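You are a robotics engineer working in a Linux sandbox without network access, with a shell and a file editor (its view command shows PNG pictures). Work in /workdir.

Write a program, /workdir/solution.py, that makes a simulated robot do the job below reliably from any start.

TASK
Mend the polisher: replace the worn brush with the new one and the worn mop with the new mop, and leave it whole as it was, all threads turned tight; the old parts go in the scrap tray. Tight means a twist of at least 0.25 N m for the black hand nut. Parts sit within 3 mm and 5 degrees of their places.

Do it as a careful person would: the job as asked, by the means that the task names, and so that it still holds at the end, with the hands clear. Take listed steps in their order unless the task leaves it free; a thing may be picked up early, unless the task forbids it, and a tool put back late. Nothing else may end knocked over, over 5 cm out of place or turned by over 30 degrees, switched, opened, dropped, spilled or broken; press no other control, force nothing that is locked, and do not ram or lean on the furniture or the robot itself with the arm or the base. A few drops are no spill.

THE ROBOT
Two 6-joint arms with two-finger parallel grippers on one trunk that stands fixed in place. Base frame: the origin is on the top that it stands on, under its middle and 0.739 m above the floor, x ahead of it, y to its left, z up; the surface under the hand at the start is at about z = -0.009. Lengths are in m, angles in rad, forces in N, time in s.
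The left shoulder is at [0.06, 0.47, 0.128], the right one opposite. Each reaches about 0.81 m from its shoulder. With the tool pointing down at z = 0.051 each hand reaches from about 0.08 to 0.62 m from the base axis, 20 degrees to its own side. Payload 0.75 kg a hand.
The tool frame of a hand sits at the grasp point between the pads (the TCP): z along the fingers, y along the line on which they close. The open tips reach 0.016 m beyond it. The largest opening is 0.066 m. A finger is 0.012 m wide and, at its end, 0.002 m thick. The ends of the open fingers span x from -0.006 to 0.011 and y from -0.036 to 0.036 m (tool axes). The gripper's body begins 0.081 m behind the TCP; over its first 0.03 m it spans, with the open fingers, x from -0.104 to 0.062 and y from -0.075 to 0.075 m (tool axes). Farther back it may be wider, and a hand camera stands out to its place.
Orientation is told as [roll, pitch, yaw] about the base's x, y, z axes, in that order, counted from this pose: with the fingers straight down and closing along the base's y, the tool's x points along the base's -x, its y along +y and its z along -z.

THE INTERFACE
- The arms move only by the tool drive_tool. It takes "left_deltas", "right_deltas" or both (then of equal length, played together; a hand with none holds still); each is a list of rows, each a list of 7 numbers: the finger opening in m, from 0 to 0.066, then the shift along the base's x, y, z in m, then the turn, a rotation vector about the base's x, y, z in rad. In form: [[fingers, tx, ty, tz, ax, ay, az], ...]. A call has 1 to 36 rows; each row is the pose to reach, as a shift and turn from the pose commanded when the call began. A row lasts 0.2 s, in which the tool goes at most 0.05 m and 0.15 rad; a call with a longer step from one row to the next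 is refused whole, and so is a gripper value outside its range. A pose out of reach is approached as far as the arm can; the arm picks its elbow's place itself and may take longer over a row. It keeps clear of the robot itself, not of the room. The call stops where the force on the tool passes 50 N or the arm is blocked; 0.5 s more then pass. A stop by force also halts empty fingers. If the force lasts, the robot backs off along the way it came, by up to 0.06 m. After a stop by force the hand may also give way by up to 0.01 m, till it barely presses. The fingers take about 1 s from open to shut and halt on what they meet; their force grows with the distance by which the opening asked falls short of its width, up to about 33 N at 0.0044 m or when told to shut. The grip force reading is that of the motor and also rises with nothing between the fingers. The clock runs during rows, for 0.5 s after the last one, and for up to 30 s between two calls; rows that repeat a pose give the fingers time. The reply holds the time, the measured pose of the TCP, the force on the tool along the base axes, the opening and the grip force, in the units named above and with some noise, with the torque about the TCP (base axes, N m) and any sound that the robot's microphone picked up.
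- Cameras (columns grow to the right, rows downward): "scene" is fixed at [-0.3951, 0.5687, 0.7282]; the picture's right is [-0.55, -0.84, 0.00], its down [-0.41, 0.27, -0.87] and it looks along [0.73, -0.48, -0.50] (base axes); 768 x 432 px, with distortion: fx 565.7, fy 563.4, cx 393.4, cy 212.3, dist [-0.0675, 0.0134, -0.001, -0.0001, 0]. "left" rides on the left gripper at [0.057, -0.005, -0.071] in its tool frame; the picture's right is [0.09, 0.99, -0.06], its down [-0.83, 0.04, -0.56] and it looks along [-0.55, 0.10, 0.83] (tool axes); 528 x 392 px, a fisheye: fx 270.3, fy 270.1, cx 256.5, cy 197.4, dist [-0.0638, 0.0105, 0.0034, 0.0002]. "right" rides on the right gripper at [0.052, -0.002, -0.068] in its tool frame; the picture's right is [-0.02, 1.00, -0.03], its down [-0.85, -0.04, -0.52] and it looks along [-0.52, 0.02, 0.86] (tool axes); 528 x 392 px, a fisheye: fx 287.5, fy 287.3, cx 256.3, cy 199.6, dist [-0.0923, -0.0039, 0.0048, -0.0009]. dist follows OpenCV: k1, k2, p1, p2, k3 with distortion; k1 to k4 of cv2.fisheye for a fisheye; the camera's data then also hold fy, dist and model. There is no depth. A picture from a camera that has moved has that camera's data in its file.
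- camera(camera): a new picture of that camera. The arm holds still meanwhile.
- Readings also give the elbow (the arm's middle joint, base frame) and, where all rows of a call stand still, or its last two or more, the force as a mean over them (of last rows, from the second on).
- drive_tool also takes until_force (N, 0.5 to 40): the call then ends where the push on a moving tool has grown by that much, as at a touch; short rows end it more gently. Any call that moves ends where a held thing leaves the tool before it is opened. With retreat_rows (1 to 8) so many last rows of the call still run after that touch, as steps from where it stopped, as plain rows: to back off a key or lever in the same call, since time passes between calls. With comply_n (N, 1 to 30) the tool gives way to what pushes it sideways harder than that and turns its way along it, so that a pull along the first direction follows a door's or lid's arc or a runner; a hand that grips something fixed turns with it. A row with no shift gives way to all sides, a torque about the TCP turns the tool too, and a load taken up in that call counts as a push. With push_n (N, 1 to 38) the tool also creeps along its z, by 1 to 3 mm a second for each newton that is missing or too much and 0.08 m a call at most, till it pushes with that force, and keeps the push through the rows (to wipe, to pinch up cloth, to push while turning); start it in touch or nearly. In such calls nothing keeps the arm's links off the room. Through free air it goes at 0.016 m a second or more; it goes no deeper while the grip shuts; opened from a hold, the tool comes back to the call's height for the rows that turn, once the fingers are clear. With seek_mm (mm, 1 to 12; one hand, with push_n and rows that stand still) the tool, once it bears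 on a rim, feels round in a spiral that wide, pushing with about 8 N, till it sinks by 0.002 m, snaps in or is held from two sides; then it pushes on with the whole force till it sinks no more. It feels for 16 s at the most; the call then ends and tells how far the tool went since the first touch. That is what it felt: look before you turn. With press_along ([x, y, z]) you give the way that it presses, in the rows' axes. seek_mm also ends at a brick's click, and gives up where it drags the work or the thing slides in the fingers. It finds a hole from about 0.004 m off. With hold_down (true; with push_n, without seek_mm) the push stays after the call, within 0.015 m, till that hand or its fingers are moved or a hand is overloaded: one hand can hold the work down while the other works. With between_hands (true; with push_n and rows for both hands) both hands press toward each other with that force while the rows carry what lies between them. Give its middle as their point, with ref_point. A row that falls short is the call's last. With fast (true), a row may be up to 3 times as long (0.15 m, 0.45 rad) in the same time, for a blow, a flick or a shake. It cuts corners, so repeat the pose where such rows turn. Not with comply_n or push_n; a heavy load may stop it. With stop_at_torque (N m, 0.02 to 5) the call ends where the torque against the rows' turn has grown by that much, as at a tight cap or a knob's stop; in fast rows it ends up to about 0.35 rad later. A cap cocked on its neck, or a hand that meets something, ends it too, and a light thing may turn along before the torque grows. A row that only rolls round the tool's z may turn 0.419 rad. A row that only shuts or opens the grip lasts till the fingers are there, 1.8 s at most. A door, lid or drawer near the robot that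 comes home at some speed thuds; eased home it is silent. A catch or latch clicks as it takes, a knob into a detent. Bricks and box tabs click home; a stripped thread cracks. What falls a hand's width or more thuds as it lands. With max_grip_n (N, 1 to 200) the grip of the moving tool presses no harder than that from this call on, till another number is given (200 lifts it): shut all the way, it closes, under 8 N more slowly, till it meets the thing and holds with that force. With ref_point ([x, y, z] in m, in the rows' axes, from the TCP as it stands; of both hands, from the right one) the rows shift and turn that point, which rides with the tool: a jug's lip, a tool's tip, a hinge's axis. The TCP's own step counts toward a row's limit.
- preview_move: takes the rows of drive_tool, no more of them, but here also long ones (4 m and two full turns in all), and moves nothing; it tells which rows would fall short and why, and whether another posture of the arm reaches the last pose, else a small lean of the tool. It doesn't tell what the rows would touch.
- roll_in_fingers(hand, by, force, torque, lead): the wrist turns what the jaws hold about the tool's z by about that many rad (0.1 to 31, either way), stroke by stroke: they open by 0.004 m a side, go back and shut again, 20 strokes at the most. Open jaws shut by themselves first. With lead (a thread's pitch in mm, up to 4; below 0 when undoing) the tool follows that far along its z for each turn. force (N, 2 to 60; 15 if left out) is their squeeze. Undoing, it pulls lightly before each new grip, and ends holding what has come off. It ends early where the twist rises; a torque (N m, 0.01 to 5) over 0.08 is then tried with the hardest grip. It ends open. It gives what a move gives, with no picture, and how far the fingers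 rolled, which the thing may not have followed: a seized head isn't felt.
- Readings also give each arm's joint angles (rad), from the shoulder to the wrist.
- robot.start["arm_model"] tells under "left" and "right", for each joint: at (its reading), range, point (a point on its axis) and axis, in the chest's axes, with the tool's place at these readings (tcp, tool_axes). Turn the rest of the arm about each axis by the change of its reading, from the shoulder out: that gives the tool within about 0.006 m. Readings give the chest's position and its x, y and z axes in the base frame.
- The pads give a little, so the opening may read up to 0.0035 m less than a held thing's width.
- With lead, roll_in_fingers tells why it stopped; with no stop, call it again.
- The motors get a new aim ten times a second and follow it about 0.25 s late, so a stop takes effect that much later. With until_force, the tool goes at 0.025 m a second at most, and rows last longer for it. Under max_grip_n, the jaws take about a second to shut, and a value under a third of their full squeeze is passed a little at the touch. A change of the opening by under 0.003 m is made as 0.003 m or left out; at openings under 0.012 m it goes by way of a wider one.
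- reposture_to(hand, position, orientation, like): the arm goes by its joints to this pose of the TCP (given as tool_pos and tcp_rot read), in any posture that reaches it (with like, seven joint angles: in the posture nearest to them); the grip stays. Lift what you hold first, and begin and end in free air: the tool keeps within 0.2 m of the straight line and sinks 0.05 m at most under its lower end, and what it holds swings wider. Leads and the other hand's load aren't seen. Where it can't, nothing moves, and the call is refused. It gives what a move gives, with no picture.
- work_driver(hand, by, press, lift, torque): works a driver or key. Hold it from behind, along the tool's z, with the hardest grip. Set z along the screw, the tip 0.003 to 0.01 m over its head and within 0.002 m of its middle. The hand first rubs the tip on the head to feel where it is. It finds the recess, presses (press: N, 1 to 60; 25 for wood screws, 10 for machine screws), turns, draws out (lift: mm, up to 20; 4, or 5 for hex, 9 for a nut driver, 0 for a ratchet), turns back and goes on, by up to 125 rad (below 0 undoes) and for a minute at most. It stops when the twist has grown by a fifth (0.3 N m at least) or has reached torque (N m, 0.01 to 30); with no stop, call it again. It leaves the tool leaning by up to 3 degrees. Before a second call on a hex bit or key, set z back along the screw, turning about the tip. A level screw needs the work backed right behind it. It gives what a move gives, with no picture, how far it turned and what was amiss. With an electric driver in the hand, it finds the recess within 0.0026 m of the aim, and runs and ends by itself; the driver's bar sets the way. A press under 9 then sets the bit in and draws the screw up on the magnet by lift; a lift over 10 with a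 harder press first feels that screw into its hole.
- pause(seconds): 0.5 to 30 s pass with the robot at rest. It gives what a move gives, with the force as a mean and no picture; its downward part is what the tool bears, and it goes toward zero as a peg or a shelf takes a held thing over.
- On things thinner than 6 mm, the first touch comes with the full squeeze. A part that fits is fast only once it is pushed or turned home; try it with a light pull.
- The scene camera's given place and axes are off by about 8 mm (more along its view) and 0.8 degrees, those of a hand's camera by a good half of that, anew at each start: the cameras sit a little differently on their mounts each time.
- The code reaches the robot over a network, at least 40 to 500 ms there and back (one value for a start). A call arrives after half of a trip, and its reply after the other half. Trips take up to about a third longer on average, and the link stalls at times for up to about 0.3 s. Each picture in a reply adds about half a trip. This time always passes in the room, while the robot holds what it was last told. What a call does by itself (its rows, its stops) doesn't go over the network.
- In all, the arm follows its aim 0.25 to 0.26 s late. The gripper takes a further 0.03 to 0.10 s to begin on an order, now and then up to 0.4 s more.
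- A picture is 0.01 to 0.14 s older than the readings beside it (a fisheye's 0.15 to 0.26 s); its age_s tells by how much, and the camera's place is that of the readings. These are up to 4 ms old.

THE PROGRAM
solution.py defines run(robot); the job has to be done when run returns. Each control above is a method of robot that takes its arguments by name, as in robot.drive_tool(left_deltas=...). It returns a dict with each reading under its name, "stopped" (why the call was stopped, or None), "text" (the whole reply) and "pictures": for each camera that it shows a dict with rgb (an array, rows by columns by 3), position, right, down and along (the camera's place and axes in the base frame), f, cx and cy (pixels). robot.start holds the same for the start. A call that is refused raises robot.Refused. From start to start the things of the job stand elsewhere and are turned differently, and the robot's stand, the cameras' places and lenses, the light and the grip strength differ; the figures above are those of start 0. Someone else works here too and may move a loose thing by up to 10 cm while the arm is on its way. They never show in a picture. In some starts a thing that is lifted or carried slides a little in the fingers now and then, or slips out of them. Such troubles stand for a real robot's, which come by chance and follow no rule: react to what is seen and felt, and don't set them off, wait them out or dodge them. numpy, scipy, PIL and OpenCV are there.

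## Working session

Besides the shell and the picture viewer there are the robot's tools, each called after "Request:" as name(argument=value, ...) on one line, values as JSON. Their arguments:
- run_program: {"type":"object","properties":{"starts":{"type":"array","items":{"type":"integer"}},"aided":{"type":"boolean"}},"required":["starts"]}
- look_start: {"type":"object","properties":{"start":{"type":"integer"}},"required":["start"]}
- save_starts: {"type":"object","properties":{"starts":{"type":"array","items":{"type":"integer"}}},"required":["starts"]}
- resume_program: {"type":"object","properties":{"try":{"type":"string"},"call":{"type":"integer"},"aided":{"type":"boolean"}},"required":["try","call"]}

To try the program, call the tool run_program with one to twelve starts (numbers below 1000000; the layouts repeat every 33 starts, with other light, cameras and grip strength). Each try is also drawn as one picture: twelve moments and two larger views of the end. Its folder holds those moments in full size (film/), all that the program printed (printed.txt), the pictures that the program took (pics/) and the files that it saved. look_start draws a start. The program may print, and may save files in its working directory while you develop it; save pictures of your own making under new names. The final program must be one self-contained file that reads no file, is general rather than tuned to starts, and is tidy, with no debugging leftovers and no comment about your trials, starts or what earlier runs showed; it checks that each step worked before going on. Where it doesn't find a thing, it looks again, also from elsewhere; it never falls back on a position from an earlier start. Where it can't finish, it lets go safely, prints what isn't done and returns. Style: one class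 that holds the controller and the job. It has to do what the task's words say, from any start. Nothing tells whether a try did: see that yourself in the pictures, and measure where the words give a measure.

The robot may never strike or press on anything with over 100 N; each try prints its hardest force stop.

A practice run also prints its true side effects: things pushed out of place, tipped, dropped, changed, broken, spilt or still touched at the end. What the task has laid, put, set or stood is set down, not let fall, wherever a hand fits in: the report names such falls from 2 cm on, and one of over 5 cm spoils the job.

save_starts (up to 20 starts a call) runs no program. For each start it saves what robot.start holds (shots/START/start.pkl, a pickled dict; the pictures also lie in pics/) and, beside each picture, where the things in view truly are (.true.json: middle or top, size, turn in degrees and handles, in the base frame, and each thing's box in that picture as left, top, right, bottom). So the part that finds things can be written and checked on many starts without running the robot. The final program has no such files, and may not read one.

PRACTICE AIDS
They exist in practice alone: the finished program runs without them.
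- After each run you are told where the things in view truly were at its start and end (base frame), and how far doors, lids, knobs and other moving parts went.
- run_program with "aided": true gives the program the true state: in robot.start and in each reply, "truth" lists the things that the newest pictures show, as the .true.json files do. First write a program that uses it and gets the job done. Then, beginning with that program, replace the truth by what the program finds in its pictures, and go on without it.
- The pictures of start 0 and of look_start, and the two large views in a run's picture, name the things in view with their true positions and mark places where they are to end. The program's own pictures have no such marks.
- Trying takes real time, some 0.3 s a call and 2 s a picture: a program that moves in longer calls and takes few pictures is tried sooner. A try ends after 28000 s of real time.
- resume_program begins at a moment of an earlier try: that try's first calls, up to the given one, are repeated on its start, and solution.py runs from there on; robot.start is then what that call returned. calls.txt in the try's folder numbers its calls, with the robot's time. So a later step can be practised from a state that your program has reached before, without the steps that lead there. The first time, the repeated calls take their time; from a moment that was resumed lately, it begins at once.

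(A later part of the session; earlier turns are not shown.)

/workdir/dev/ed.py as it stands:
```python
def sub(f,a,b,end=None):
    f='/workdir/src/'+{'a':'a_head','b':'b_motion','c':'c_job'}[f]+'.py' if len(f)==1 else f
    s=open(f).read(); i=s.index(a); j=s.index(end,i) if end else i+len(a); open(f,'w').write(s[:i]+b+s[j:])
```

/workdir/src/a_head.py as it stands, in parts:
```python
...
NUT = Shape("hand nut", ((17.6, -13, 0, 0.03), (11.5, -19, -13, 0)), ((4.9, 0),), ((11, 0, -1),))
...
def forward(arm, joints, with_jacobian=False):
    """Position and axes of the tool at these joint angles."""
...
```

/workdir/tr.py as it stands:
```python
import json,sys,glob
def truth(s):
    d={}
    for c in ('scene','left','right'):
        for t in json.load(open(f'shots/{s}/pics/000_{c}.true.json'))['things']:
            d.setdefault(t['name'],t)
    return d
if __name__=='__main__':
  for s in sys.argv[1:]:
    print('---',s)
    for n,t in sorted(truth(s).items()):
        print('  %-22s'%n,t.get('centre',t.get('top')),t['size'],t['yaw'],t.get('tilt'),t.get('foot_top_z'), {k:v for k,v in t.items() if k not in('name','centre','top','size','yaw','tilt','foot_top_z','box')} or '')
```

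```bash
cd /workdir && sed -n 1,300p src/c_job.py
```

```text
    def calibrate_round(self, arm, point):
        """Calibrates the arm on pictures taken from all round a point; returns them."""
        heading, views = self.heading(arm, point), []
        for back, aside, above, lean, roll in [
                (0.15, 0, 0.12, 0.1, 0), (0.07, 0.07, 0.06, 0.2, -0.7), (0.03, 0.09, 0.09, 0.35, -1.2),
                (0.06, 0.04, 0.12, 0.4, -0.6), (0.08, 0, 0.08, 0.5, 0), (0.04, -0.09, 0.08, 0.3, 1.2),
                (0.08, -0.08, 0.05, 0.2, 0.7), (0.13, 0, 0.02, 0.1, 0), (0.09, 0, -0.01, 0.55, 0),
                (0.05, 0, 0.055, 0.3, 0)]:
            spot = point + turn(heading * UP) @ [-back, aside, above]
            self.line(arm, spot, tool_axes(heading, max(lean, self.lean_for(arm, spot)), roll))
            views.append(self.look(arm))
        return self.calibrate(arm, views)

    def views_from(self, arm, spot):
        """Two pictures from one spot, with the camera swung to either side."""
        self.travel(arm, spot)
        arm.opening, views = WIDE_OPEN, []
        for angle in (-0.75, 0.75):
            self.roll(arm, angle)
            views.append(self.look(arm))
        self.roll(arm, 0)
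        return views

    def find_polisher(self):
        """Roughly where the spindle's tip is, going by the polisher's green body."""
        arm = self.right
        ground = lattice(0.35 + span(0.25, 0.004), span(0.35, 0.004), [0.04])[:, :, 0]
        for spot in ([0.22, -0.22, 0.34], [0.25, -0.12, 0.36], [0.32, -0.25, 0.34]):
            self.travel(arm, np.array(spot), tool_axes(self.heading(arm, spot), 0.15))
            colours, shown = plan_view(self.look(arm), ground)
            greenness = np.log(colours + 8) @ [-0.7, 1, -0.3]
            green = shown & (greenness > np.percentile(greenness[shown], 75) + 0.1)
            cover = cv2.GaussianBlur(green * 1.0, (0, 0), 10)
            if cover.max() > 0.25:
                body = green & (np.linalg.norm(ground - ground.reshape(-1, 3)[cover.argmax()], axis=2) < 0.15)
                return np.r_[np.percentile(ground[body][:, :2], [3, 97], axis=0).mean(0), 1e-3 * SPINDLE_HEIGHT]
        raise RuntimeError("the polisher isn't to be seen")

    def seat(self, part):
        """The state of a part that is on the spindle, or of the next one once it is there."""
        below = self.mounted[:self.mounted.index(part)] if part in self.mounted else self.mounted
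        top = stack_top(below + [part]) + self.nut_rise * (part is NUT)
        return np.r_[on_part(self.spindle, top * UP), self.spindle[3:]]

    def adopt(self, *fits):
        """Takes the best of these fits of the stack for true; tells whether it is good enough for that."""
        fit = max(fits, key=lambda other: other.score)
        self.note('stack', fit.state[[0, 1, 2, 6]], [(len(f.parts), round(float(f.score), 2), round(float(getattr(f, 'nut', 0)), 2)) for f in fits], 'rise', 1e3 * (getattr(fit, 'nut_top', np.nan) - self.spindle[2]) / self.scale - 4.5)  #D
        if fit.score > 0.25:
            self.mounted = fit.parts
            self.spindle = np.r_[fit.state[:2], self.spindle[2], fit.state[3:]]
            if NUT in fit.parts:
                self.nut_rise = 1e3 * (fit.nut_top - self.spindle[2]) / self.scale - stack_top(fit.parts)
        return fit.score > 0.25

    def on_spindle(self, part):
        """Looks afresh where the spindle is, and tells whether this part is the top one on it."""
        below = [other for other in self.mounted if other is not part]
        for across in (0.012, 0.12, 0.012, 0.06, 0.012):
            views = self.views_from(self.right, self.spindle[:3] + 0.045 * UP)
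            found = self.adopt(*(fit_stack(parts, self.spindle, views, across, 0.002)
                                 for parts in (below, below + [part])))
            if found and across < 0.02:
                return part in self.mounted
            if not found and across > 0.1:
                self.spindle[:2] = self.find_polisher()[:2]
        raise RuntimeError("the spindle doesn't look as it should")

    def survey(self):
        for arm in (self.left, self.right):
            self.command_pose(arm, *self.rest_pose(arm))
        self.spindle[:3] = self.find_polisher()
        views = self.calibrate_round(self.right, self.spindle[:3])
        fit = fit_stack(self.mounted, self.spindle, views, 0.05, 0.026, 0.03)
        if not self.adopt(fit):
            raise RuntimeError("the polisher's spindle isn't to be seen")
        self.spindle = fit.state
        self.board = self.spindle[2] - 1e-3 * self.scale * SPINDLE_HEIGHT
        self.rest(self.right)
        self.calibrate_round(self.left, np.array([0.33, 0.22, 0.2]))
        self.rest(self.left)

    def rest_pose(self, arm):
        spot = np.array([0.28, 0.78 * arm.shoulder[1], 0.3])
        return spot, tool_axes(self.heading(arm, spot))

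    def rest(self, arm):
        self.travel(arm, *self.rest_pose(arm))

    def fit_lying(self, part, views, near, across):
        """The state of a part that lies upright near a point, if the pictures show it there."""
        state = np.r_[near[:2], self.board + self.height(part), 0, 0, 0, self.scale]
        state = best_shift(part, state, views, across, 0.009, 0.003)
        tilts = [(0, 0)] + [0.17 * np.array([np.cos(way), np.sin(way)]) for way in np.arange(6) * np.pi / 3]
        fits = [best_shift(part, np.r_[state[:3], tilt, 0, self.scale], views, 0.003, 0.003, 0.0015) for tilt in tilts]
        state = max(fits, key=lambda fit: agreement(part, fit, views)[0])
        state = refine(part, state, views, [0.005, 0.005, 0.005, 0.1, 0.1, 0.5, 0])
        if np.hypot(*state[3:5]) * part.radius < 3:
            state = refine(part, state * [1, 1, 1, 0, 0, 1, 1], views, [0.005, 0.005, 0.005, 0, 0, 0.5, 0], (3, 2, 2))
        self.note('lying', part.name, state[:5], agreement(part, state, views), colouring(part, state, views), self.robot.truth.get(NAMES[part.name]))  #D
        if colouring(part, state, views)[0] > part.tint and agreement(part, state, views)[0] > 0.3:
            return state
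        return None

    def find_lying(self, arm, part):
        """Looks for a part on the table: where it was last, or else from higher up; then from close by."""
        side = np.sign(arm.shoulder[1])
        lookouts = [np.array([x, side * y, 0.25]) for x, y in [(0.27, 0.31), (0.18, 0.17), (0.33, 0.38), (0.35, 0.24)]]
        for lookout in [None] * self.reaches(arm, self.places.get(part)) + lookouts:
            if lookout is None:
                state = self.places[part]
            else:
                state = self.fit_lying(part, self.views_from(arm, lookout), lookout + [0.06, -0.06 * side, 0], 0.27)
            for _ in range(3):
                if not self.reaches(arm, state):
                    break
                outward = state[:2] - self.spindle[:2]
                spot = self.spindle[:2] + outward * max(1, 0.14 / np.linalg.norm(outward))
                near, views = state, self.views_from(arm, np.r_[spot, self.board + 0.06 + self.height(part)])
                state = self.fit_lying(part, views, near, 0.025)
                if state is not None:
                    self.places[part] = state[:3] - self.height(part) * UP
                    return state
                state = self.fit_lying(part, views, near, 0.13)
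        return None

    def reaches(self, arm, point):
        """Whether a point on the table is known, near enough for this arm and not behind the polisher."""
        if point is None or self.near_polisher(point, 0.08):
            return False
        way, to_spindle = point[:2] - arm.shoulder[:2], self.spindle[:2] - arm.shoulder[:2]
        behind = self.near_polisher(arm.shoulder[:2] + way * min(1, to_spindle @ way / (way @ way)), 0.07)
        return bool(np.linalg.norm(way) < 0.63 and not behind)

    def fit_tray(self, views, least=0.55):
        """Finds the red tray's middle and the direction of its length; tells whether the pictures show it."""
        ground = lattice(0.33 + span(0.33, 0.003), -0.33 + span(0.3, 0.003), [self.board + 0.025])[:, :, 0]
        red, other = False, False
        for view in views:
            colours, shown = plan_view(view, ground)
            red, other = red | shown & (redness(colours) > 0.7), other | shown
        evidence, window, fits = np.where(red, 1.0, -0.4 * other), lattice(*[span(0.15, 0.003)] * 2), []
        for angle in np.radians(np.arange(-90, 90, 3)):
            along = np.array([np.cos(angle), np.sin(angle)])
            inside = np.all(np.abs(window @ [along * [1, -1], along[::-1]]) < TRAY_SIZE / 2, axis=2)
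            score = cv2.filter2D(evidence, -1, inside / inside.sum(), borderType=cv2.BORDER_CONSTANT)
            if self.tray:
                off = np.linalg.norm(ground[..., :2] - self.tray[0], axis=2) + 0.1 * np.linalg.norm(along - self.tray[1])
                score -= 3 * np.minimum(off, 0.01) + 0.1 * off
            fits.append((score.max(), ground.reshape(-1, 3)[score.argmax(), :2], along))
        score, *tray = max(fits, key=lambda fit: fit[0])
        self.note('tray', score, tray, self.robot.truth.get('scrap tray')); cv2.imwrite(f'tray{self.robot.n}.png', (evidence * 127 + 127).astype(np.uint8))  #D
        found = score > least
        self.tray = tray if found else self.tray
        return found

    def find_tray(self):
        for spot in ([0.29, -0.34, 0.27], [0.35, -0.32, 0.3], [0.25, -0.28, 0.32]):
            if self.fit_tray(self.views_from(self.right, np.array(spot))):
                return
        raise RuntimeError("the scrap tray isn't to be seen")

    def tray_spot(self, part):
        """Each worn part has one half of the tray."""
        middle, along = self.tray
        return np.r_[middle + (0.052 if part is WORN_MOP else -0.052) * along, self.board + 0.004]

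    def free_spot(self, arm, wish, radius):
        """The spot nearest to the wished one with bare table all round it."""
        views = self.views_from(arm, np.r_[np.add(wish, [0.03, 0]), 0.18])
        ground = lattice(0.11 + span(0.13, 0.002), wish[1] + span(0.17, 0.002), [self.board - 0.005])[:, :, 0]
        seen, taken = False, False
        for view in views:
            colours, shown = plan_view(view, ground)
            shade = np.log(cv2.medianBlur(colours, 3) + 6)
            shade = shade - np.median(shade[shown & (np.abs(ground[..., 0] - 0.09) < 0.04)], 0)
            unlike = (np.ptp(shade, axis=2) > 0.17) | (shade.mean(2) < -1)
            seen, taken = seen | shown, taken | shown & unlike
        bare = cv2.medianBlur((seen & ~taken).astype(np.uint8), 3)
        room = 0.002 * cv2.distanceTransform(np.pad(bare, 1), cv2.DIST_L2, 5)[1:-1, 1:-1] - radius
        off = np.linalg.norm(ground[..., :2] - wish, axis=2)
        best = (np.minimum(room, 0.025) - 0.1 * off - (off > 0.08)).argmax()
        self.note('spot', ground.reshape(-1, 3)[best], room.flat[best]); cv2.imwrite(f'bare{self.robot.n}.png', np.hstack([np.dstack([bare * 255] * 3), colours[..., ::-1].clip(0, 255)]).astype(np.uint8))  #D
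        if room.flat[best] < 0:
            raise RuntimeError("there is no free place on the table")
        return np.r_[ground.reshape(-1, 3)[best, :2], self.board - BOARD_THICKNESS]

    # Handling parts

    def grip_pose(self, part, state, heading, lean):
        """The tool's pose with the fingers round a part's top tier, as deep as they go."""
        axis = part_axes(state)[:, 2]
        axes = turn_onto(UP, axis) @ tool_axes(heading, lean)
        waist = -0.5e-3 * self.scale * part.tiers[0][1]
        depth = self.height(NUT) - 0.002 if part is NUT else 2 * waist
        beyond = (depth - waist - TIP_HALF_WIDTH * abs(np.sin(lean))) / np.cos(lean)
        return state[:3] - waist * axis - axes @ (FINGER_TIP - beyond * UP), axes

    def hits_stack(self, position, axes):
        """Whether the hand's body would meet the spindle or the discs on it."""
        discs = circle(NEW_MOP.radius, stack_top(self.mounted[:3]) - 12)[0]
        points = (on_part(self.spindle, np.r_[discs, np.outer(np.arange(0, -90, -10), UP)]) - position) @ axes
        return np.any(np.all((HAND_BODY[0] < points) & (points < HAND_BODY[1]), axis=1))

    def reach_down(self, arm, position, axes, point, within, above=0.018):
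        """Comes down to just above a pose, keeping one point of the tool over its place there."""
        riding = axes.T @ (point - position)
        self.line(arm, position + above * UP, axes, 0.006)
        self.centre(arm, riding, point, 2 * within)
        self.shift(arm, (position[2] + 0.003 - self.pose(arm)[0][2]) * UP, 0.005)
        self.centre(arm, riding, point, within)

    def grasp(self, arm, part, state, lean):
        poses = [self.grip_pose(part, state, self.heading(arm, state) + swing, lean)
                 for swing in sorted(span(2.4, 0.3), key=abs)]
        position, axes = min(poses, key=lambda pose: self.hits_stack(*pose))
        if self.hits_stack(position, axes):
            raise RuntimeError(f"the {part.name} lies too near the polisher")
        width = 2e-3 * self.scale * part.tiers[0][0]
        arm.opening = width + (0.009 if part is FLANGE else 0.014)
        self.travel(arm, position + 0.03 * UP, axes)
        self.reach_down(arm, position, axes, state[:3], 0.001)
        for _ in range(3):
            too_high = self.pose(arm)[0][2] - position[2]
            if too_high > 0.0007:
                self.shift(arm, -min(too_high + 0.0005, 0.004) * UP)
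        self.show(arm, 'grasp', (position, axes), NAMES[part.name])  #D
        if self.pose(arm)[0][2] > position[2] + 0.004:
            raise RuntimeError(f"the fingers don't get down round the {part.name}")
        self.set_fingers(arm, 0)
        if abs(arm.gap + 0.002 - width) > 0.0035:
            raise RuntimeError(f"the fingers didn't get the {part.name}")
        self.hold(arm, part, state)

    def hold(self, arm, part, state):
        """Notes where in the hand a part is: its top, and its axes with y along the fingers' closing."""
        position, axes = self.pose(arm)
        axis = unit(axes.T @ part_axes(state)[:, 2] * [1, 0, 1])
        arm.held = SimpleNamespace(part=part, top=axes.T @ (state[:3] - position) * [1, 0, 1],
                                   axes=np.c_[np.cross([0, 1, 0], axis), [0, 1, 0], axis])

    def check_grip(self, arm):
        """Looks how the held part sits in the fingers now; returns the picture with the part left out."""
        held, view = arm.held, self.look(arm)
        close = SimpleNamespace(**{**vars(view), "eye": held.axes.T @ (arm.camera.eye - held.top),
                                   "axes": held.axes.T @ arm.camera.axes})
        shifts = lattice(span(0.005, 0.0007), [0], span(0.012, 0.0007)).reshape(-1, 3)
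        fits = []
        for tilt in span(0.3, 0.1):
            for turned in range(1 + (held.part is NUT)):
                state = np.r_[0, 0, 0, 0, tilt, np.pi / 6 * turned, self.scale]
                state[:3] = shifts[agreement(held.part, state, [close], shifts).argmax()]
                fits.append(refine(held.part, state, [close], [0.002, 0.0003, 0.003, 0, 0, 0.3, 0], (3, 3, 2, 2)))
        state = max(fits, key=lambda fit: agreement(held.part, fit, [close])[0] - 0.5 * abs(fit[4]))
        self.note('inhand', held.part.name, (state[:6] * 1e3).round(1), agreement(held.part, state, [close]), self.robot.truth.get(NAMES[held.part.name]))  #D
        if agreement(held.part, state, [close])[0] < 0.2:
            raise RuntimeError(f"the {held.part.name} doesn't sit right in the fingers")
        held.top, held.axes = held.top + held.axes @ state[:3], held.axes @ turn([state[3], state[4], 0])
        rim = project(close, on_part(state, 1.1 * outline(held.part, state, close)[0]))
        cv2.fillConvexPoly(view.clear, cv2.convexHull(rim.astype(np.int32)), 0)
        return view

    def foot(self, arm):
        """The middle of the held part's underside, in tool axes."""
        return arm.held.top - self.height(arm.held.part) * arm.held.axes[:, 2]

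    def foot_level(self, arm):
        position, axes = self.pose(arm)
        return position[2] + axes[2] @ self.foot(arm)

    def upright_pose(self, arm, foot):
        """The tool's pose at which the held part stands upright on this point."""
        for swing in np.arange(0, 2, 0.25):
            axes = turn((self.heading(arm, foot) + swing) * UP) @ arm.held.axes.T
            position = foot - axes @ self.foot(arm)
            if needed_lean(arm, position + 0.04 * UP, axes, 0.004) >= 0:
                break
        return position, axes

    def lower(self, arm, level):
        """Lowers the held part till it bears on something; tells how far above the level that is."""
        first = above = self.foot_level(arm) - level
        halts = 0
        while above > -0.015 and halts < (1 if above < 0.002 else 2):
            step = 0.004 if first - above < 0.025 else np.clip(above, 0.004, 0.01)
            self.shift(arm, -step * UP, 0.004)
            before, above = above, self.foot_level(arm) - level
            halts = halts + 1 if before - above < 0.35 * step else 0
            self.show(arm, f'lower {above * 1e3:.1f} {((self.pose(arm)[0] + self.pose(arm)[1] @ self.foot(arm) - self.spindle[:3])[:2] * 1e3).round(1)}', None, NAMES[arm.held.part.name])  #D
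        return above

    def draw_up(self, arm, level):
        """Lifts the held part straight up till its foot is at this level."""
        position, axes = self.pose(arm)
        way = max(level - self.foot_level(arm), 0.008)
        arm.goal = arm.joints
        for lift in np.linspace(0.008, way, int(way / 0.03) + 2):
            self.line(arm, position + lift * UP, axes, 0.008, free=False)
            self.show(arm, 'up', (position + lift * UP, axes), NAMES[arm.held.part.name])  #D
            if self.pose(arm)[0][2] < position[2] + lift - 0.012:
```

```bash
cd /workdir && sed -n 300,600p src/c_job.py
```

```text
            if self.pose(arm)[0][2] < position[2] + lift - 0.012:
                raise RuntimeError(f"the {arm.held.part.name} sticks on the spindle")

    def let_go(self, arm):
        """Stops pressing, opens the fingers a little and draws the hand straight up into the clear."""
        self.bear(arm, -0.5)
        self.set_fingers(arm, max(arm.gap, 0.025) + 0.014)
        position, axes = self.pose(arm)
        clear = self.spindle[2] + 0.045 if self.near_polisher(position, 0.06) else self.board + 0.07
        self.line(arm, np.maximum(position + 0.01 * UP, [-1, -1, clear]), axes, 0.015)

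    def set_down(self, arm, spot):
        """Carries the held part to a spot and lowers it till it stands."""
        part = arm.held.part
        self.travel(arm, *self.upright_pose(arm, spot + 0.02 * UP))
        self.line(arm, *self.upright_pose(arm, spot + 0.007 * UP), 0.007)
        self.lower(arm, spot[2])
        self.places[part] = spot
        self.let_go(arm)

    def carry_to_tray(self, part):
        """Carries a worn part over its spot in the tray, following the tray if that was moved."""
        arm, views = self.right, []
        for _ in range(3):
            spot = self.tray_spot(part)
            self.travel(arm, *self.upright_pose(arm, spot + 0.1 * UP))
            views.append(self.check_grip(arm))
            self.fit_tray(views, 0.0)
            if np.linalg.norm(self.tray_spot(part) - spot) < 0.008:
                break
        return spot

    def lift(self, arm, part, state, lean):
        """Grasps a lying part and looks, just above the table, whether it sits well."""
        self.grasp(arm, part, state, lean)
        self.shift(arm, 0.012 * UP)
        self.check_grip(arm)

    def hand_over(self, part):
        """The left hand fetches a part and stands it where the right hand reaches it."""
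        arm = self.left
        self.rest(self.right)
        spot = self.free_spot(arm, HANDOVER, 1e-3 * self.scale * part.radius)
        state = self.find_lying(arm, part)
        if state is None:
            raise RuntimeError(f"the {part.name} isn't to be seen lying upright")
        self.lift(arm, part, state, self.lean_for(arm, state[:3]))
        self.set_down(arm, spot)
        self.rest(arm)
        self.check('handed')  #D

    def pick_up(self, part):
        """Takes a lying part into the right hand, with the lean that it needs over the spindle."""
        arm = self.right
        state = self.find_lying(arm, part) if self.reaches(arm, self.places.get(part)) else None
        if state is None:
            self.hand_over(part)
            self.on_spindle(part)
            state = self.find_lying(arm, part)
        if state is None:
            raise RuntimeError(f"the {part.name} isn't where the left hand stood it")
        self.lift(arm, part, state, self.spindle_lean(part))

    def spindle_lean(self, part):
        return self.lean_for(self.right, self.spindle[:3] + (self.height(part) + 0.022) * UP)

    def slide_on(self, part):
        """Slides the held part over the spindle's tip and down to its seat."""
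        arm, tip = self.right, self.spindle[:3]
        seat = self.seat(part)[2] - self.height(part)
        self.travel(arm, *self.upright_pose(arm, tip + 0.022 * UP))
        self.check('over spindle')  #D
        for tries, aside in enumerate([(0, 0), (0, 0), (1, 0), (-1, 0), (0, 1), (0, -1)]):
            self.check_grip(arm)
            aim = tip + 0.0012 * np.r_[aside, 0]
            self.reach_down(arm, *self.upright_pose(arm, aim), aim, 0.0006 if part is NUT else 0.0008, 0.008)
            if -0.008 < self.lower(arm, seat) < min(0.006, tip[2] - seat - 0.0027 + 0.0004 * tries):
                self.mounted = self.mounted + [part]
                return self.let_go(arm)
            self.draw_up(arm, tip[2] + 0.02)
        raise RuntimeError(f"the {part.name} doesn't go down the spindle")

    # The nut

    def over_nut(self):
        """Puts the open fingers round the nut; tells how long a stroke they can make without cocking it."""
        arm = self.right
        head, lean = on_part(self.seat(NUT), -6.5 * UP), self.lean_for(arm, self.spindle[:3] + 0.012 * UP)
        axes = tool_axes(self.heading(arm, head), lean)
        arm.opening = NUT_OPENING
        self.travel(arm, head + 0.035 * UP, axes)
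        self.reach_down(arm, head - 0.003 * axes[:, 2], axes, head, 0.001)
        return min(2.4, 0.22 / max(lean, 0.01))

    def face_nut(self):
        """Looks how high the nut stands, follows it there and centres the wrist's axis on it."""
        arm = self.right
        self.roll(arm, 0)
        if not self.adopt(fit_stack(self.mounted, self.spindle, [self.look(arm)], 0.006, 0)):
            raise RuntimeError("the nut isn't on the spindle")
        head = on_part(self.seat(NUT), -6.5 * UP)
        arm.goal = arm.joints
        too_low = head[2] + 0.006 - self.pose(arm)[0][2]
        if abs(too_low) > 0.003:
            self.shift(arm, too_low * UP)
        position, axes = self.pose(arm)
        self.centre(arm, (head - position) @ axes[:, 2] * UP, head, 0.001)

    def twist(self):
        """The clockwise torque with which the right wrist bears on the nut."""
        return -self.right.torque @ forward(self.right, self.right.joints)[1][:, 2]

    def stroke(self, length, force, weight=0.0, **options):
        """Turns the nut clockwise by about this angle and lets go of it; tells whether it met a stop."""
        arm = self.right
        self.roll(arm, -length / 2)
        self.set_fingers(arm, 0, force)
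        if weight:
            self.bear(arm, weight)
        stopped = self.roll(arm, length / 2, **options)
        self.show(arm, f'stroke {length:.2f} twist {self.twist():.2f} q6 {arm.joints[5]:.2f} rise {self.nut_rise:.1f} pol {self.robot.truth.get("shoe polisher", {}).get("yaw")}', None, 'black hand nut')  #D
        if weight:
            self.bear(arm, 0.0)
        self.set_fingers(arm, NUT_OPENING)
        self.take_command(arm)
        return stopped

    def lifts_off(self):
        """Pulls lightly at the nut; keeps hold of it if it comes."""
        arm = self.right
        self.set_fingers(arm, 0)
        self.hold(arm, NUT, self.seat(NUT))
        pose, arm.goal = self.pose(arm), arm.joints
        if self.shift(arm, 0.006 * UP, 0.003) < 0.0035:
            return True
        self.line(arm, *pose, free=False)
        self.set_fingers(arm, NUT_OPENING)
        return False

    def unscrew_nut(self):
        """Undoes the nut and ends holding it. Bearing down at first keeps the polisher from turning along."""
        short, lowest = self.over_nut(), np.inf
        for _ in range(50):
            self.face_nut()
            lowest = min(lowest, self.nut_rise)
            threaded = 2 * np.pi * (SURELY_THREADED - self.nut_rise) / THREAD_PITCH
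            if self.nut_rise < min(lowest + 0.6, 1.5):
                self.stroke(-0.45, FULL_GRIP, 3.0, pace=0.1)
            elif threaded < -np.pi and self.lifts_off():
                return
            self.stroke(-np.clip(threaded, short, FULL_STROKE), LIGHT_GRIP)
        raise RuntimeError("the nut doesn't come off")

    def run_nut_down(self):
        """Starts the nut on its thread and turns it with a light grip till it sits on the flange."""
        short = self.over_nut()
        self.face_nut()
        caught = max(self.nut_rise - 1.2, SURELY_THREADED)
        self.check('at nut')  #D
        for _ in range(40):
            before = self.nut_rise
            stopped = self.stroke(short if before > caught else FULL_STROKE, LIGHT_GRIP, 1.3, stop_at_torque=0.15)
            self.face_nut()
            if self.nut_rise < 1 and (stopped or self.nut_rise > before - 0.5):
                return
            if stopped and self.nut_rise > caught:
                self.stroke(-short, LIGHT_GRIP)
        raise RuntimeError("the nut doesn't run down its thread")

    def tighten_nut(self):
        """Turns the seated nut on in small steps, with the full grip, till it is well past the twist asked for."""
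        arm, twists = self.right, []
        self.check('run down')  #D
        for _ in range(6):
            self.roll(arm, -0.3)
            self.set_fingers(arm, 0)
            self.bear(arm, 2.5)
            while arm.goal[5] < 0.3 and len(twists) < 12 and sum(twist > TIGHT_TWIST for twist in twists) < 2:
                self.roll(arm, arm.goal[5] + (0.02 if twists else 0.03))
                twists += [self.twist()] * bool(self.twist() > 0.22)
                self.show(arm, f'tighten twist {self.twist():.2f} q6 {arm.joints[5]:.3f} lag {arm.command[5] - arm.joints[5]:.3f} pol {self.robot.truth.get("shoe polisher", {}).get("yaw")}', None, 'black hand nut')  #D
            finished = arm.goal[5] < 0.3
            self.bear(arm, 0.0)
            self.set_fingers(arm, NUT_OPENING)
            if finished:
                break
        self.let_go(arm)
        if sum(twist > LEAST_TWIST for twist in twists) < 2:
            raise RuntimeError("the nut doesn't get tight")

    # The job

    def remove(self, part):
        """Takes the top part off the spindle: a worn one into the tray, another one to the table."""
        arm = self.right
        if part in PARKING:
            spot = self.free_spot(arm, PARKING[part], 0.025)
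        else:
            self.find_tray()
            spot = self.tray_spot(part)
        if self.on_spindle(part):
            self.places[part] = spot
            if part is NUT:
                self.unscrew_nut()
            else:
                self.grasp(arm, part, self.seat(part), self.spindle_lean(part))
            self.draw_up(arm, self.spindle[2] + 0.014)
            self.mounted = self.mounted[:-1]
        else:
            self.pick_up(part)
        if part not in PARKING:
            spot = self.carry_to_tray(part)
        self.set_down(arm, spot)
        state = self.find_lying(arm, part)
        if state is None or np.linalg.norm(state[:2] - spot[:2]) > 0.025:
            raise RuntimeError(f"the {part.name} doesn't lie where it was put")

    def mount(self, part):
        """Puts a part on the spindle."""
        if part not in self.mounted:
            self.pick_up(part)
            self.slide_on(part)
        if not self.on_spindle(part):
            raise RuntimeError(f"the {part.name} isn't on the spindle")

    def fasten(self, nut):
        self.mount(nut)
        self.run_nut_down()
        self.tighten_nut()
        if not self.on_spindle(nut) or self.nut_rise > 2:
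            raise RuntimeError("the nut doesn't sit on the flange")

    def free_hands(self):
        """Stands whatever a hand holds in a safe place, and takes both hands clear."""
        for arm in (self.left, self.right):
            part = arm.held.part if arm.held else None
            if part is None or part in self.mounted:
                if part:
                    self.lower(arm, self.seat(part)[2] - self.height(part))
                self.let_go(arm)
            else:
                if self.near_polisher(self.pose(arm)[0], 0.06):
                    self.draw_up(arm, self.spindle[2] + 0.014)
                self.set_down(arm, self.places[part])
            self.rest(arm)

    def attempt(self, step, *parts):
        """Does a step, starting it afresh after any trouble; tells whether it worked in the end."""
        for tries in range(5):
            try:
                if tries:
                    self.free_hands()
                    if tries == 4:
                        break
                    for part in parts:
                        self.on_spindle(part)
                step(*parts)
                self.check(f'{step.__name__} {[part.name for part in parts]}')  #D
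                return True
            except (RuntimeError, ValueError, self.robot.Refused) as trouble:
                print(f"Trouble: {trouble}.")
                self.note('TROUBLE', trouble); _tb.print_exc(file=self.robot.out); self.check('trouble')  #D
        return False

    def mend(self):
        steps = [(self.survey, (), "find the polisher")]
        steps += [(self.remove, (part,), f"take the {part.name} off") for part in (NUT, FLANGE)]
        steps += [(self.remove, (part,), f"put the {part.name} in the tray") for part in (WORN_MOP, WORN_BRUSH)]
        steps += [(self.mount, (part,), f"put the {part.name} on") for part in (NEW_BRUSH, NEW_MOP, FLANGE)]
        steps += [(self.fasten, (NUT,), "screw the hand nut on tight")]
        undone, stuck = [], False
        for step, parts, words in steps:
            if stuck or not self.attempt(step, *parts):
                undone.append(words)
                stuck = stuck or step != self.remove or parts[0] in self.mounted
        if not stuck:
            self.attempt(self.free_hands)
        print("Not done: " + "; ".join(undone) + "." if undone else "The polisher is mended.")


def run(robot):
    PolisherMender(robot).mend()
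```

```bash
cd /workdir && cat dev/mock.py; cat dev/wrap.py; cat dev/x8.py; cat mk.sh; tail -30 /tmp/mock/notes.txt
```

```text
# crude offline stand-in: ideal arm, upright cylinders, to test the job's logic and reach
import sys,pickle,os,time; sys.path.insert(0,'/workdir')
import solution as S
from solution import *
from tr import truth
COL={'hand nut':[(25,25,25)]*2,'flange':[(120,120,125)]*2,'new mop':[(150,40,30),(225,220,205)],'worn mop':[(140,40,30),(130,115,85)],'new brush':[(200,150,60),(150,70,25)],'worn brush':[(200,150,60),(60,45,30)],'black brush':[(200,150,60),(20,20,20)],'spindle':[(150,150,155)]*4}
class Mock:
    class Refused(Exception): pass
    def __init__(s,n,events=()):
        os.chdir('/workdir'); s.start=pickle.load(open(f'shots/{n}/start.pkl','rb')); T=s.T=truth(n); s.m=PolisherMender(s); s.t=0; s.events=dict(events); s.n=0
        p=T.get('shoe polisher') or dict(centre=([T[k] for k in ('black hand nut','worn mop','black disc brush','steel flange','worn brush') if k in T]+[dict(centre=[.36,.02])])[0]['centre'],foot_top_z=[0,.21]); s.board=p['foot_top_z'][0]; s.tip=np.r_[p['centre'][:2],p['foot_top_z'][1]]; s.s=(s.tip[2]-s.board)/.2065; s.k=s.s*1e-3
        s.P={SPINDLE:s.tip.copy()}; z=-124.5
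        for q in (BLACK_BRUSH,WORN_BRUSH,WORN_MOP,FLANGE,NUT): z+=q.height; s.P[q]=s.tip+z*s.k*UP
        for q,d in ((NEW_BRUSH,(.3,.15)),(NEW_MOP,(.25,.35))):
            t=T.get(q.name); s.P[q]=np.r_[t['centre'][:2] if t else d,s.board+q.height*s.k]
        s.tray=T.get('scrap tray',dict(centre=[.35,-.32],yaw=90)); s.held={'left':None,'right':None}; s.thread=True; s.seat=s.P[NUT][2]; s.tq=0; s.minel=0; s.carry=0
        for a in (s.m.left,s.m.right): a.cmd=a.joints.copy(); a.gap=.066
    def reply(s,stop=None):
        r={'stopped':stop,'t':round(s.t,1),'text':''}
        for a in (s.m.left,s.m.right):
            p,R=forward(a,a.joints); d=a.side
            r.update({d+'_tool_pos':p,d+'_tcp_rot':Rotation.from_matrix(R@FINGERS_DOWN).as_euler('xyz'),d+'_joint angles':np.insert(a.joints,2,0),d+'_finger_gap':a.gap,d+'_wrist_force':[0,0,0],d+'_ft_torque':[0,0,s.tq]})
        r['truth']=[dict(name=NAMES.get(q.name,'shoe polisher'),centre=p.round(3),foot_top_z=0,yaw=0,tilt=0) for q,p in s.P.items()]
        return r
    def floor(s,q):
        p=s.P[q]
        if np.hypot(*(p-s.tip)[:2])<.04:
            if np.hypot(*(p-s.tip)[:2])>.003 and p[2]-q.height*s.k>s.tip[2]-.012: return s.tip[2]
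            return max(x[2] for o,x in s.P.items() if o not in (q,SPINDLE) and np.hypot(*(x-s.tip)[:2])<.01 and x[2]<p[2])+(.0075 if q is NUT else 0)
        return s.board-.009 if p[0]<.16 else s.board+.004*(p[1]<-.2)
    def reposture_to(s,hand,position,orientation,like):
        a=getattr(s.m,hand); a.cmd=a.joints=inverse(a,np.array(position),Rotation.from_euler('xyz',orientation).as_matrix()@FINGERS_DOWN,a.joints); s.t+=2; return s.reply()
    def pause(s,seconds): s.t+=seconds; return s.reply()
    def drive_tool(s,stop_at_torque=None,max_grip_n=None,**k):
        side='left' if 'left_deltas' in k else 'right'; a=getattr(s.m,side); rows=np.array(k[side+'_deltas']); p0,R0=forward(a,a.cmd); prev=(p0,R0); assert len(rows)<=36; s.t+=.7
        for row in rows:
            s.t+=.2; p,R=p0+row[1:4],turn(row[4:])@R0; dv=turn_vector(R@prev[1].T); pure=np.linalg.norm(np.cross(dv,R[:,2]))<.002 and np.linalg.norm(p-prev[0])<1e-4
            if np.linalg.norm(p-prev[0])>.05 or np.linalg.norm(dv)>(.419 if pure else .15) or not 0<=row[0]<=.066: raise s.Refused('step')
            prev=p,R; a.cmd=inverse(a,p,R,a.cmd); old=a.joints
            a.joints=np.clip(a.joints,a.cmd-s.m.lead(a,a.cmd,np.ones(6)),a.cmd-s.m.lead(a,a.cmd,-np.ones(6))); p,R=forward(a,a.joints); h=s.held[side]
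            if side=='right': s.minel=min(s.minel,(a.shoulder+turn((a.joints-a.model_joints)[0]*a.axes[0])@turn((a.joints-a.model_joints)[1]*a.axes[1])@(a.points[2]-a.points[1]))[1])
            if h and row[0]>.02:
                if not(h[0] is NUT and s.thread):
                    f=s.floor(h[0])+h[0].height*s.k
                    if s.P[h[0]][2]-f>.004: print('FALL',h[0].name,s.P[h[0]][2]-f)
                    s.P[h[0]][2]=f
                    if np.hypot(*(s.P[h[0]]-s.tip)[:2])<.006 and f-h[0].height*s.k<s.tip[2]-.001: s.P[h[0]][:2]=s.tip[:2]
                h=s.held[side]=None; s.tq=0
            if not h:
                a.gap=row[0]
                if row[0]<.02:
                    tip=p+R@FINGER_TIP; c=[q for q,x in s.P.items() if q is not SPINDLE and np.hypot(*(x-tip)[:2])<.01 and .003<x[2]-tip[2]<.028]
                    if c: q=max(c,key=lambda q:s.P[q][2]); s.held[side]=(q,R.T@(s.P[q]-p)); a.gap=2*q.tiers[0][0]*s.k-.002
                    s.t+=.9
            else:
                q=h[0]; x=p+R@h[1]; d=(a.joints-old)[5]/2/np.pi*.0015
                if q is NUT and not s.thread and d>2e-5 and np.linalg.norm(x-np.r_[s.tip[:2],s.seat+.0075])<.003: s.thread=True; s.P[q]=np.r_[s.tip[:2],s.seat+.0075]
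                if q is NUT and s.thread:
                    z=s.P[q][2]-d; s.tq=max(0,s.tq+(s.seat-z)*1e4) if z<s.seat else 0; s.P[q][2]=max(z,s.seat); s.thread=z<s.seat+.0075; fix=s.P[q][2]-x[2]
                    if stop_at_torque and s.tq>stop_at_torque: s.tq=min(s.tq,stop_at_torque+.05); a.cmd=a.joints; return s.reply('torque')
                else:
                    s.P[q]=x; fix=max(0,s.floor(q)+q.height*s.k-x[2]); s.P[q]=x+fix*UP
                    if x[2]>.07 and np.hypot(*(x-s.tip)[:2])>.16 and s.events.pop('drop '+side+' '+q.name,0):
                        s.P[q][2]=s.floor(q)+q.height*s.k; s.held[side]=None; a.gap=0; a.cmd=a.joints; return s.reply('the held thing left the tool')
                if abs(fix)>1e-4:
                    try: a.joints=inverse(a,p+fix*UP,R,a.joints)
                    except RuntimeError: a.joints=old
            for q in s.P:
                if np.linalg.norm(s.P[q]-p)<.15 and ('move '+q.name) in s.events: s.P[q]=s.P[q]+np.r_[s.events.pop('move '+q.name),0]
        return s.reply()
    def camera(s,camera):
        a=getattr(s.m,camera); p,R=forward(a,a.joints); e=(p+R@a.camera.eye).astype('f'); s.n+=1
        if not hasattr(a,'rays'): a.rays=sight_lines(a.camera.lens,lattice(np.arange(392.),np.arange(528.))[...,::-1]).reshape(-1,3).astype('f')
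        D=a.rays@(R@a.camera.axes).T.astype('f'); D[:,2]=np.minimum(D[:,2],-1e-3); dep=(s.board-.005-e[2])/D[:,2]; G=e+D*dep[:,None]
        im=np.where(((G[:,0]>.17)&(G[:,0]<.48)&(np.abs(G[:,1])<.36))[:,None],[95.,105,100],[190.,170,120])
        G=(e+D*((s.board+.025-e[2])/D[:,2])[:,None]-np.r_[s.tray['centre'][:2],0])@turn(np.radians(s.tray['yaw'])*UP); im[(np.abs(G[:,0])<.065)&(np.abs(G[:,1])<.12)]=[150,38,30]
        C=[(s.tip,.08,s.board,s.board+.07,(50,85,65),())]+[(x,t[0]*s.k,x[2]+t[1]*s.k,x[2]+t[2]*s.k,COL[q.name][i],[(r*s.k,COL[q.name][0] if r>8 else (5,5,5)) for r,z in q.rings if abs(z-t[2])<2]) for q,x in s.P.items() for i,t in enumerate(q.tiers)]
        for x,r,z0,z1,col,rings in C:
            c=np.r_[x[:2],(z0+z1)/2]-e; I=np.nonzero((D@c)**2>c@c-r*r-(z1-z0)**2/4)[0]; d=D[I]; o=(e-x)[:2]
            A=(d[:,:2]**2).sum(1); B=d[:,:2]@o; disc=B*B-A*(o@o-r*r); sq=np.sqrt(np.maximum(disc,0)); t0=(-B-sq)/A; t1=(-B+sq)/A; ta=(z1-e[2])/d[:,2]; tb=(z0-e[2])/d[:,2]
            t=np.maximum(t0,ta); ok=(disc>0)&(t<np.minimum(t1,tb))&(t<dep[I]+.02*(z0<s.board))&(t>0); cc=np.where((ta>t0)[:,None],1,.55)*np.array(col)
            for rr,c2 in rings: cc[(ta>t0)&(np.linalg.norm(o+d[:,:2]*t[:,None],axis=1)<rr)]=c2
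            im[I[ok]]=cc[ok]; dep[I[ok]]=t[ok]-.02*(z0<s.board)*0
        return {'pictures':{camera:{'rgb':im.reshape(392,528,3).astype(np.uint8)}}}
if __name__=='__main__':
    Dev.calibrate=lambda s,arm,views: views
    ev=eval(os.environ.get('EV','{}'))
    for n in map(int,sys.argv[1:]):
        t0=time.time(); r=Mock(n,ev); os.makedirs('/tmp/mock',exist_ok=True); os.chdir('/tmp/mock'); S.run(r)
        print(n,'t',round(r.t),'pics',r.n,'elbow %.3f'%r.minel,'on:',[q.name for q,x in r.P.items() if np.hypot(*(x-r.tip)[:2])<.003][2:],'rise %.1f'%((r.P[NUT][2]-r.seat)*1e3),'cpu',round(time.time()-t0),flush=True)


import time as _tm, pickle as _pk, os as _os, sys as _sys, traceback as _tb
np.set_printoptions(precision=4, suppress=True, linewidth=200)
NAMES={'hand nut':'black hand nut','flange':'steel flange','new mop':'new mop','worn mop':'worn mop','new brush':'new brush','worn brush':'worn brush'}
class _Spy:
    def __init__(s, robot, n=0):
        s.r=robot; s.start=robot.start; s.Refused=robot.Refused; s.n=n; s.log=[]; s.truth={}; s.t=0; s.out=open('notes.txt','w'); s.last={}; s.eat(robot.start)
    def eat(s,rep):
        for t in rep.get('truth') or []: s.truth[t['name']]=t
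        s.t=rep.get('t',s.t); s.last.update(rep)
    def __getattr__(s,name):
        def call(**kw):
            rep=getattr(s.r,name)(**kw); s.n+=1; s.eat(rep)
            f=_sys._getframe(1); st=[]
            while f and len(st)<8: st.append(f.f_code.co_name); f=f.f_back
            s.log.append((s.n,name,kw,{k:v for k,v in rep.items() if k!='pictures'},st))
            if rep.get('stopped'): print(s.n,s.t,'STOP',rep['stopped'],st[:6],file=s.out,flush=True)
            return rep
        return call
class _P(_pk.Pickler):
    def persistent_id(s,o): return o.name if isinstance(o,Shape) else None
class _U(_pk.Unpickler):
    def persistent_load(s,n): return [v for v in globals().values() if isinstance(v,Shape) and v.name==n][0]
def load(f): return _U(open(f,'rb')).load()
class Dev(PolisherMender):
    def note(s,*a): print(s.robot.n,s.robot.t,*[(x['centre'],x['foot_top_z'],x['yaw'],x['tilt']) if isinstance(x,dict) else x for x in a],file=s.robot.out,flush=True)
    def show(s,arm,tag='',goal=None,thing=None):
        p,R=s.pose(arm); t=s.robot.truth.get(thing)
        s.note(tag,'p',p,*(('e',((p-goal[0])*1e3).round(1),np.degrees(turn_vector(R@goal[1].T)).round(1)) if goal else ()),'F',arm.force,'T',arm.torque,'gap',arm.gap,*((t['centre'],t['foot_top_z'],t['yaw'],t['tilt']) if t else ()))
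    def look(s,arm):
        v=super().look(arm); v.n=s.robot.n; v.side=arm.side; v.truth=dict(s.robot.truth); v.by=[f.name for f in _tb.extract_stack()[-6:-1]]; v.mounted=list(s.mounted); v.spindle=s.spindle; v.held=arm.held and SimpleNamespace(**vars(arm.held)); _VIEWS.append({k:x for k,x in vars(v).items() if k not in('tone','field','clear')}); return v
    def follow(s,arm,path,free=0,**k):
        q0=arm.joints; r=super().follow(arm,path,free,**k); _MOVES.append((s.robot.n,arm.side,free,arm.command_known,q0,path[-1],arm.joints,arm.command,np.sign(path[-1]-(path[-2] if len(path)>1 else q0))*(np.abs(path[-1]-(path[-3] if len(path)>2 else q0))>.008),arm.trims)); return r
    def check(s,name):
        _P(open(f'ck_{s.robot.n}.pkl','wb')).dump({k:v for k,v in vars(s).items() if k!='robot'}); s.note('CHECKPOINT',name,_tm.strftime('%X'))
_VIEWS=[]; _MOVES=[]
def run(robot):
    if RESUME:
        m=Dev.__new__(Dev); vars(m).update(load(f'/workdir/runs/{RESUME[0]}/ck_{RESUME[1]}.pkl')); m.robot=_Spy(robot,RESUME[1])
    else: m=Dev(_Spy(robot))
    try: experiment(m)
    except Exception: _tb.print_exc(limit=-3,file=_sys.stdout); _tb.print_exc(file=m.robot.out)
    finally:
        _P(open('log.pkl','wb')).dump(dict(log=m.robot.log,views=_VIEWS,moves=_MOVES,state={k:v for k,v in vars(m).items() if k!='robot'})); m.robot.out.flush()
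RESUME=None
def experiment(m):
    m.mend()
    if NUT in m.mounted:
        arm=m.right; m.on_spindle(NUT); m.over_nut(); m.face_nut(); m.set_fingers(arm,0); m.bear(arm,2.5)
        for _ in range(22):
            m.roll(arm,arm.goal[5]-.02); m.show(arm, f'loosen twist {m.twist():.2f} q6 {arm.joints[5]:.3f} lag {arm.command[5] - arm.joints[5]:.3f}', None, 'black hand nut')
#!/bin/bash
cd /workdir; cat src/a_head.py src/b_motion.py src/c_job.py dev/wrap.py dev/$1.py > solution.py; python3 -c "import solution"; date
  File "/workdir/solution.py", line 1293, in run
    try: experiment(m)
         ~~~~~~~~~~^^^
  File "/workdir/solution.py", line 1301, in experiment
    arm=m.right; m.on_spindle(NUT); m.over_nut(); m.face_nut(); m.set_fingers(arm,0); m.bear(arm,2.5)
                 ~~~~~~~~~~~~^^^^^
  File "/workdir/solution.py", line 730, in on_spindle
    views = self.views_from(self.right, self.spindle[:3] + 0.045 * UP)
  File "/workdir/solution.py", line 686, in views_from
    self.travel(arm, spot)
    ~~~~~~~~~~~^^^^^^^^^^^
  File "/workdir/solution.py", line 587, in travel
    self.route(arm, [(first, rot), (passing, between), (last, axes), (position, axes)])
    ~~~~~~~~~~^^^^^^^^^^^^^^^^^^^^^^^^^^^^^^^^^^^^^^^^^^^^^^^^^^^^^^^^^^^^^^^^^^^^^^^^^
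  File "/workdir/solution.py", line 543, in route
    self.follow(arm, np.array(path[1:]) - arm.offsets, 0.3 * free)
    ~~~~~~~~~~~^^^^^^^^^^^^^^^^^^^^^^^^^^^^^^^^^^^^^^^^^^^^^^^^^^^
  File "/workdir/solution.py", line 1285, in follow
    q0=arm.joints; r=super().follow(arm,path,free,**k); _MOVES.append((s.robot.n,arm.side,free,arm.command_known,q0,path[-1],arm.joints,arm.command,np.sign(path[-1]-(path[-2] if len(path)>1 else q0))*(np.abs(path[-1]-(path[-3] if len(path)>2 else q0))>.008),arm.trims)); return r
                     ~~~~~~~~~~~~~~^^^^^^^^^^^^^^^^^^^
  File "/workdir/solution.py", line 529, in follow
    stopped = self.drive(arm, commands + commands[-1:], **options)
  File "/workdir/solution.py", line 486, in drive
    reply = self.robot.drive_tool(**{f"{arm.side}_deltas": rows}, **options)
  File "/workdir/solution.py", line 1265, in call
    rep=getattr(s.r,name)(**kw); s.n+=1; s.eat(rep)
  File "/workdir/dev/mock.py", line 38, in drive_tool
    if np.linalg.norm(p-prev[0])>.05 or np.linalg.norm(dv)>(.419 if pure else .15) or not 0<=row[0]<=.066: raise s.Refused('step')
                                                                                                           ^^^^^^^^^^^^^^^^^^^^^^^
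Mock.Refused: step
```

```bash
cd /workdir && grep -n "TROUBLE" /tmp/mock/notes.txt | head; grep -v "^    " /tmp/mock/notes.txt | head -40 | cut -c1-220
```

```text
7:67 82.0 TROUBLE the right hand can't reach [0.339 0.018 0.235]
35:71 86.9 TROUBLE the right hand can't reach [0.339 0.017 0.239]
60:75 92.0 TROUBLE the right hand can't reach [0.339 0.017 0.239]
85:79 97.1 TROUBLE the right hand can't reach [0.339 0.017 0.239]
110:83 102.0 TROUBLE the right hand can't reach [0.339 0.017 0.239]
24 28.7 stack [0.339  0.018  0.217  1.0219] [(5, 0.75, 0.87)] rise 11.04890977677914
46 56.5 CHECKPOINT survey [] 23:48:25
52 63.5 spot [ 0.114 -0.17   0.001] 0.031000001
58 70.9 stack [0.339  0.018  0.2169 1.0219] [(4, 0.39, 0.0), (5, 0.82, 0.92)] rise -0.040537876881490575
63 76.3 stack [0.339  0.018  0.217  1.0219] [(5, 0.82, 0.92)] rise 0.010267155958366914
67 82.0 stroke -0.45 twist 0.00 q6 -0.23 rise 0.0 pol 0 p [0.3391 0.0182 0.2211] F [0 0 0] T [0 0 0] gap 0.03396707021791767 [0.339 0.018 0.222] 0 0 0
67 82.0 TROUBLE the right hand can't reach [0.339 0.018 0.235]
Traceback (most recent call last):
  File "/workdir/solution.py", line 1226, in attempt
  File "/workdir/solution.py", line 1173, in remove
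  File "/workdir/solution.py", line 1117, in unscrew_nut
  File "/workdir/solution.py", line 1092, in stroke
  File "/workdir/solution.py", line 557, in bear
  File "/workdir/solution.py", line 486, in drive
  File "/workdir/solution.py", line 1265, in call
  File "/workdir/dev/mock.py", line 39, in drive_tool
  File "/workdir/solution.py", line 160, in inverse
RuntimeError: the right hand can't reach [0.339 0.018 0.235]
67 82.0 CHECKPOINT trouble 23:48:25
71 86.9 TROUBLE the right hand can't reach [0.339 0.017 0.239]
Traceback (most recent call last):
  File "/workdir/solution.py", line 1221, in attempt
  File "/workdir/solution.py", line 1209, in free_hands
  File "/workdir/solution.py", line 975, in let_go
  File "/workdir/solution.py", line 557, in bear
  File "/workdir/solution.py", line 486, in drive
  File "/workdir/solution.py", line 1265, in call
  File "/workdir/dev/mock.py", line 39, in drive_tool
  File "/workdir/solution.py", line 160, in inverse
RuntimeError: the right hand can't reach [0.339 0.017 0.239]
71 86.9 CHECKPOINT trouble 23:48:25
75 92.0 TROUBLE the right hand can't reach [0.339 0.017 0.239]
Traceback (most recent call last):
  File "/workdir/solution.py", line 1221, in attempt
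  File "/workdir/solution.py", line 1209, in free_hands
  File "/workdir/solution.py", line 975, in let_go
  File "/workdir/solution.py", line 557, in bear
  File "/workdir/solution.py", line 486, in drive
  File "/workdir/solution.py", line 1265, in call
  File "/workdir/dev/mock.py", line 39, in drive_tool
```

```bash
cd /workdir && python3 - <<'E'
import sys; sys.path.insert(0,'dev')
from ed import sub
sub('dev/mock.py',"""                if q is NUT and s.thread:
                    z=""","""                if q is NUT and s.thread:
                    a.joints=np.r_[old[:5],a.joints[5]]; p,R=forward(a,a.joints); x=p+R@h[1]
                    z=""")
E
./mk.sh x7; EV="{'move new mop':(-.05,.05),'drop left new brush':1,'drop right worn mop':1}" python3 dev/mock.py 17 6; grep -c . /tmp/mock/notes.txt
```

```text
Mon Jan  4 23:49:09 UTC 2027
Trouble: the worn mop slipped out of the fingers.
Trouble: the new brush slipped out of the fingers.
Trouble: step.
Trouble: step.
Trouble: step.
Trouble: step.
Trouble: step.
Not done: screw the hand nut on tight.
17 t 855 pics 125 elbow -0.509 on: ['flange', 'hand nut', 'new brush', 'new mop'] rise 7.5 cpu 28
Trouble: the worn mop slipped out of the fingers.
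Trouble: the new brush slipped out of the fingers.
FALL hand nut 0.004490572248260077
Trouble: the nut isn't on the spindle.
Trouble: the fingers didn't get the hand nut.
Trouble: the fingers didn't get the hand nut.
Trouble: the fingers didn't get the hand nut.
Not done: screw the hand nut on tight.
6 t 948 pics 142 elbow -0.514 on: ['flange', 'new brush', 'new mop'] rise 14.0 cpu 37
332
```

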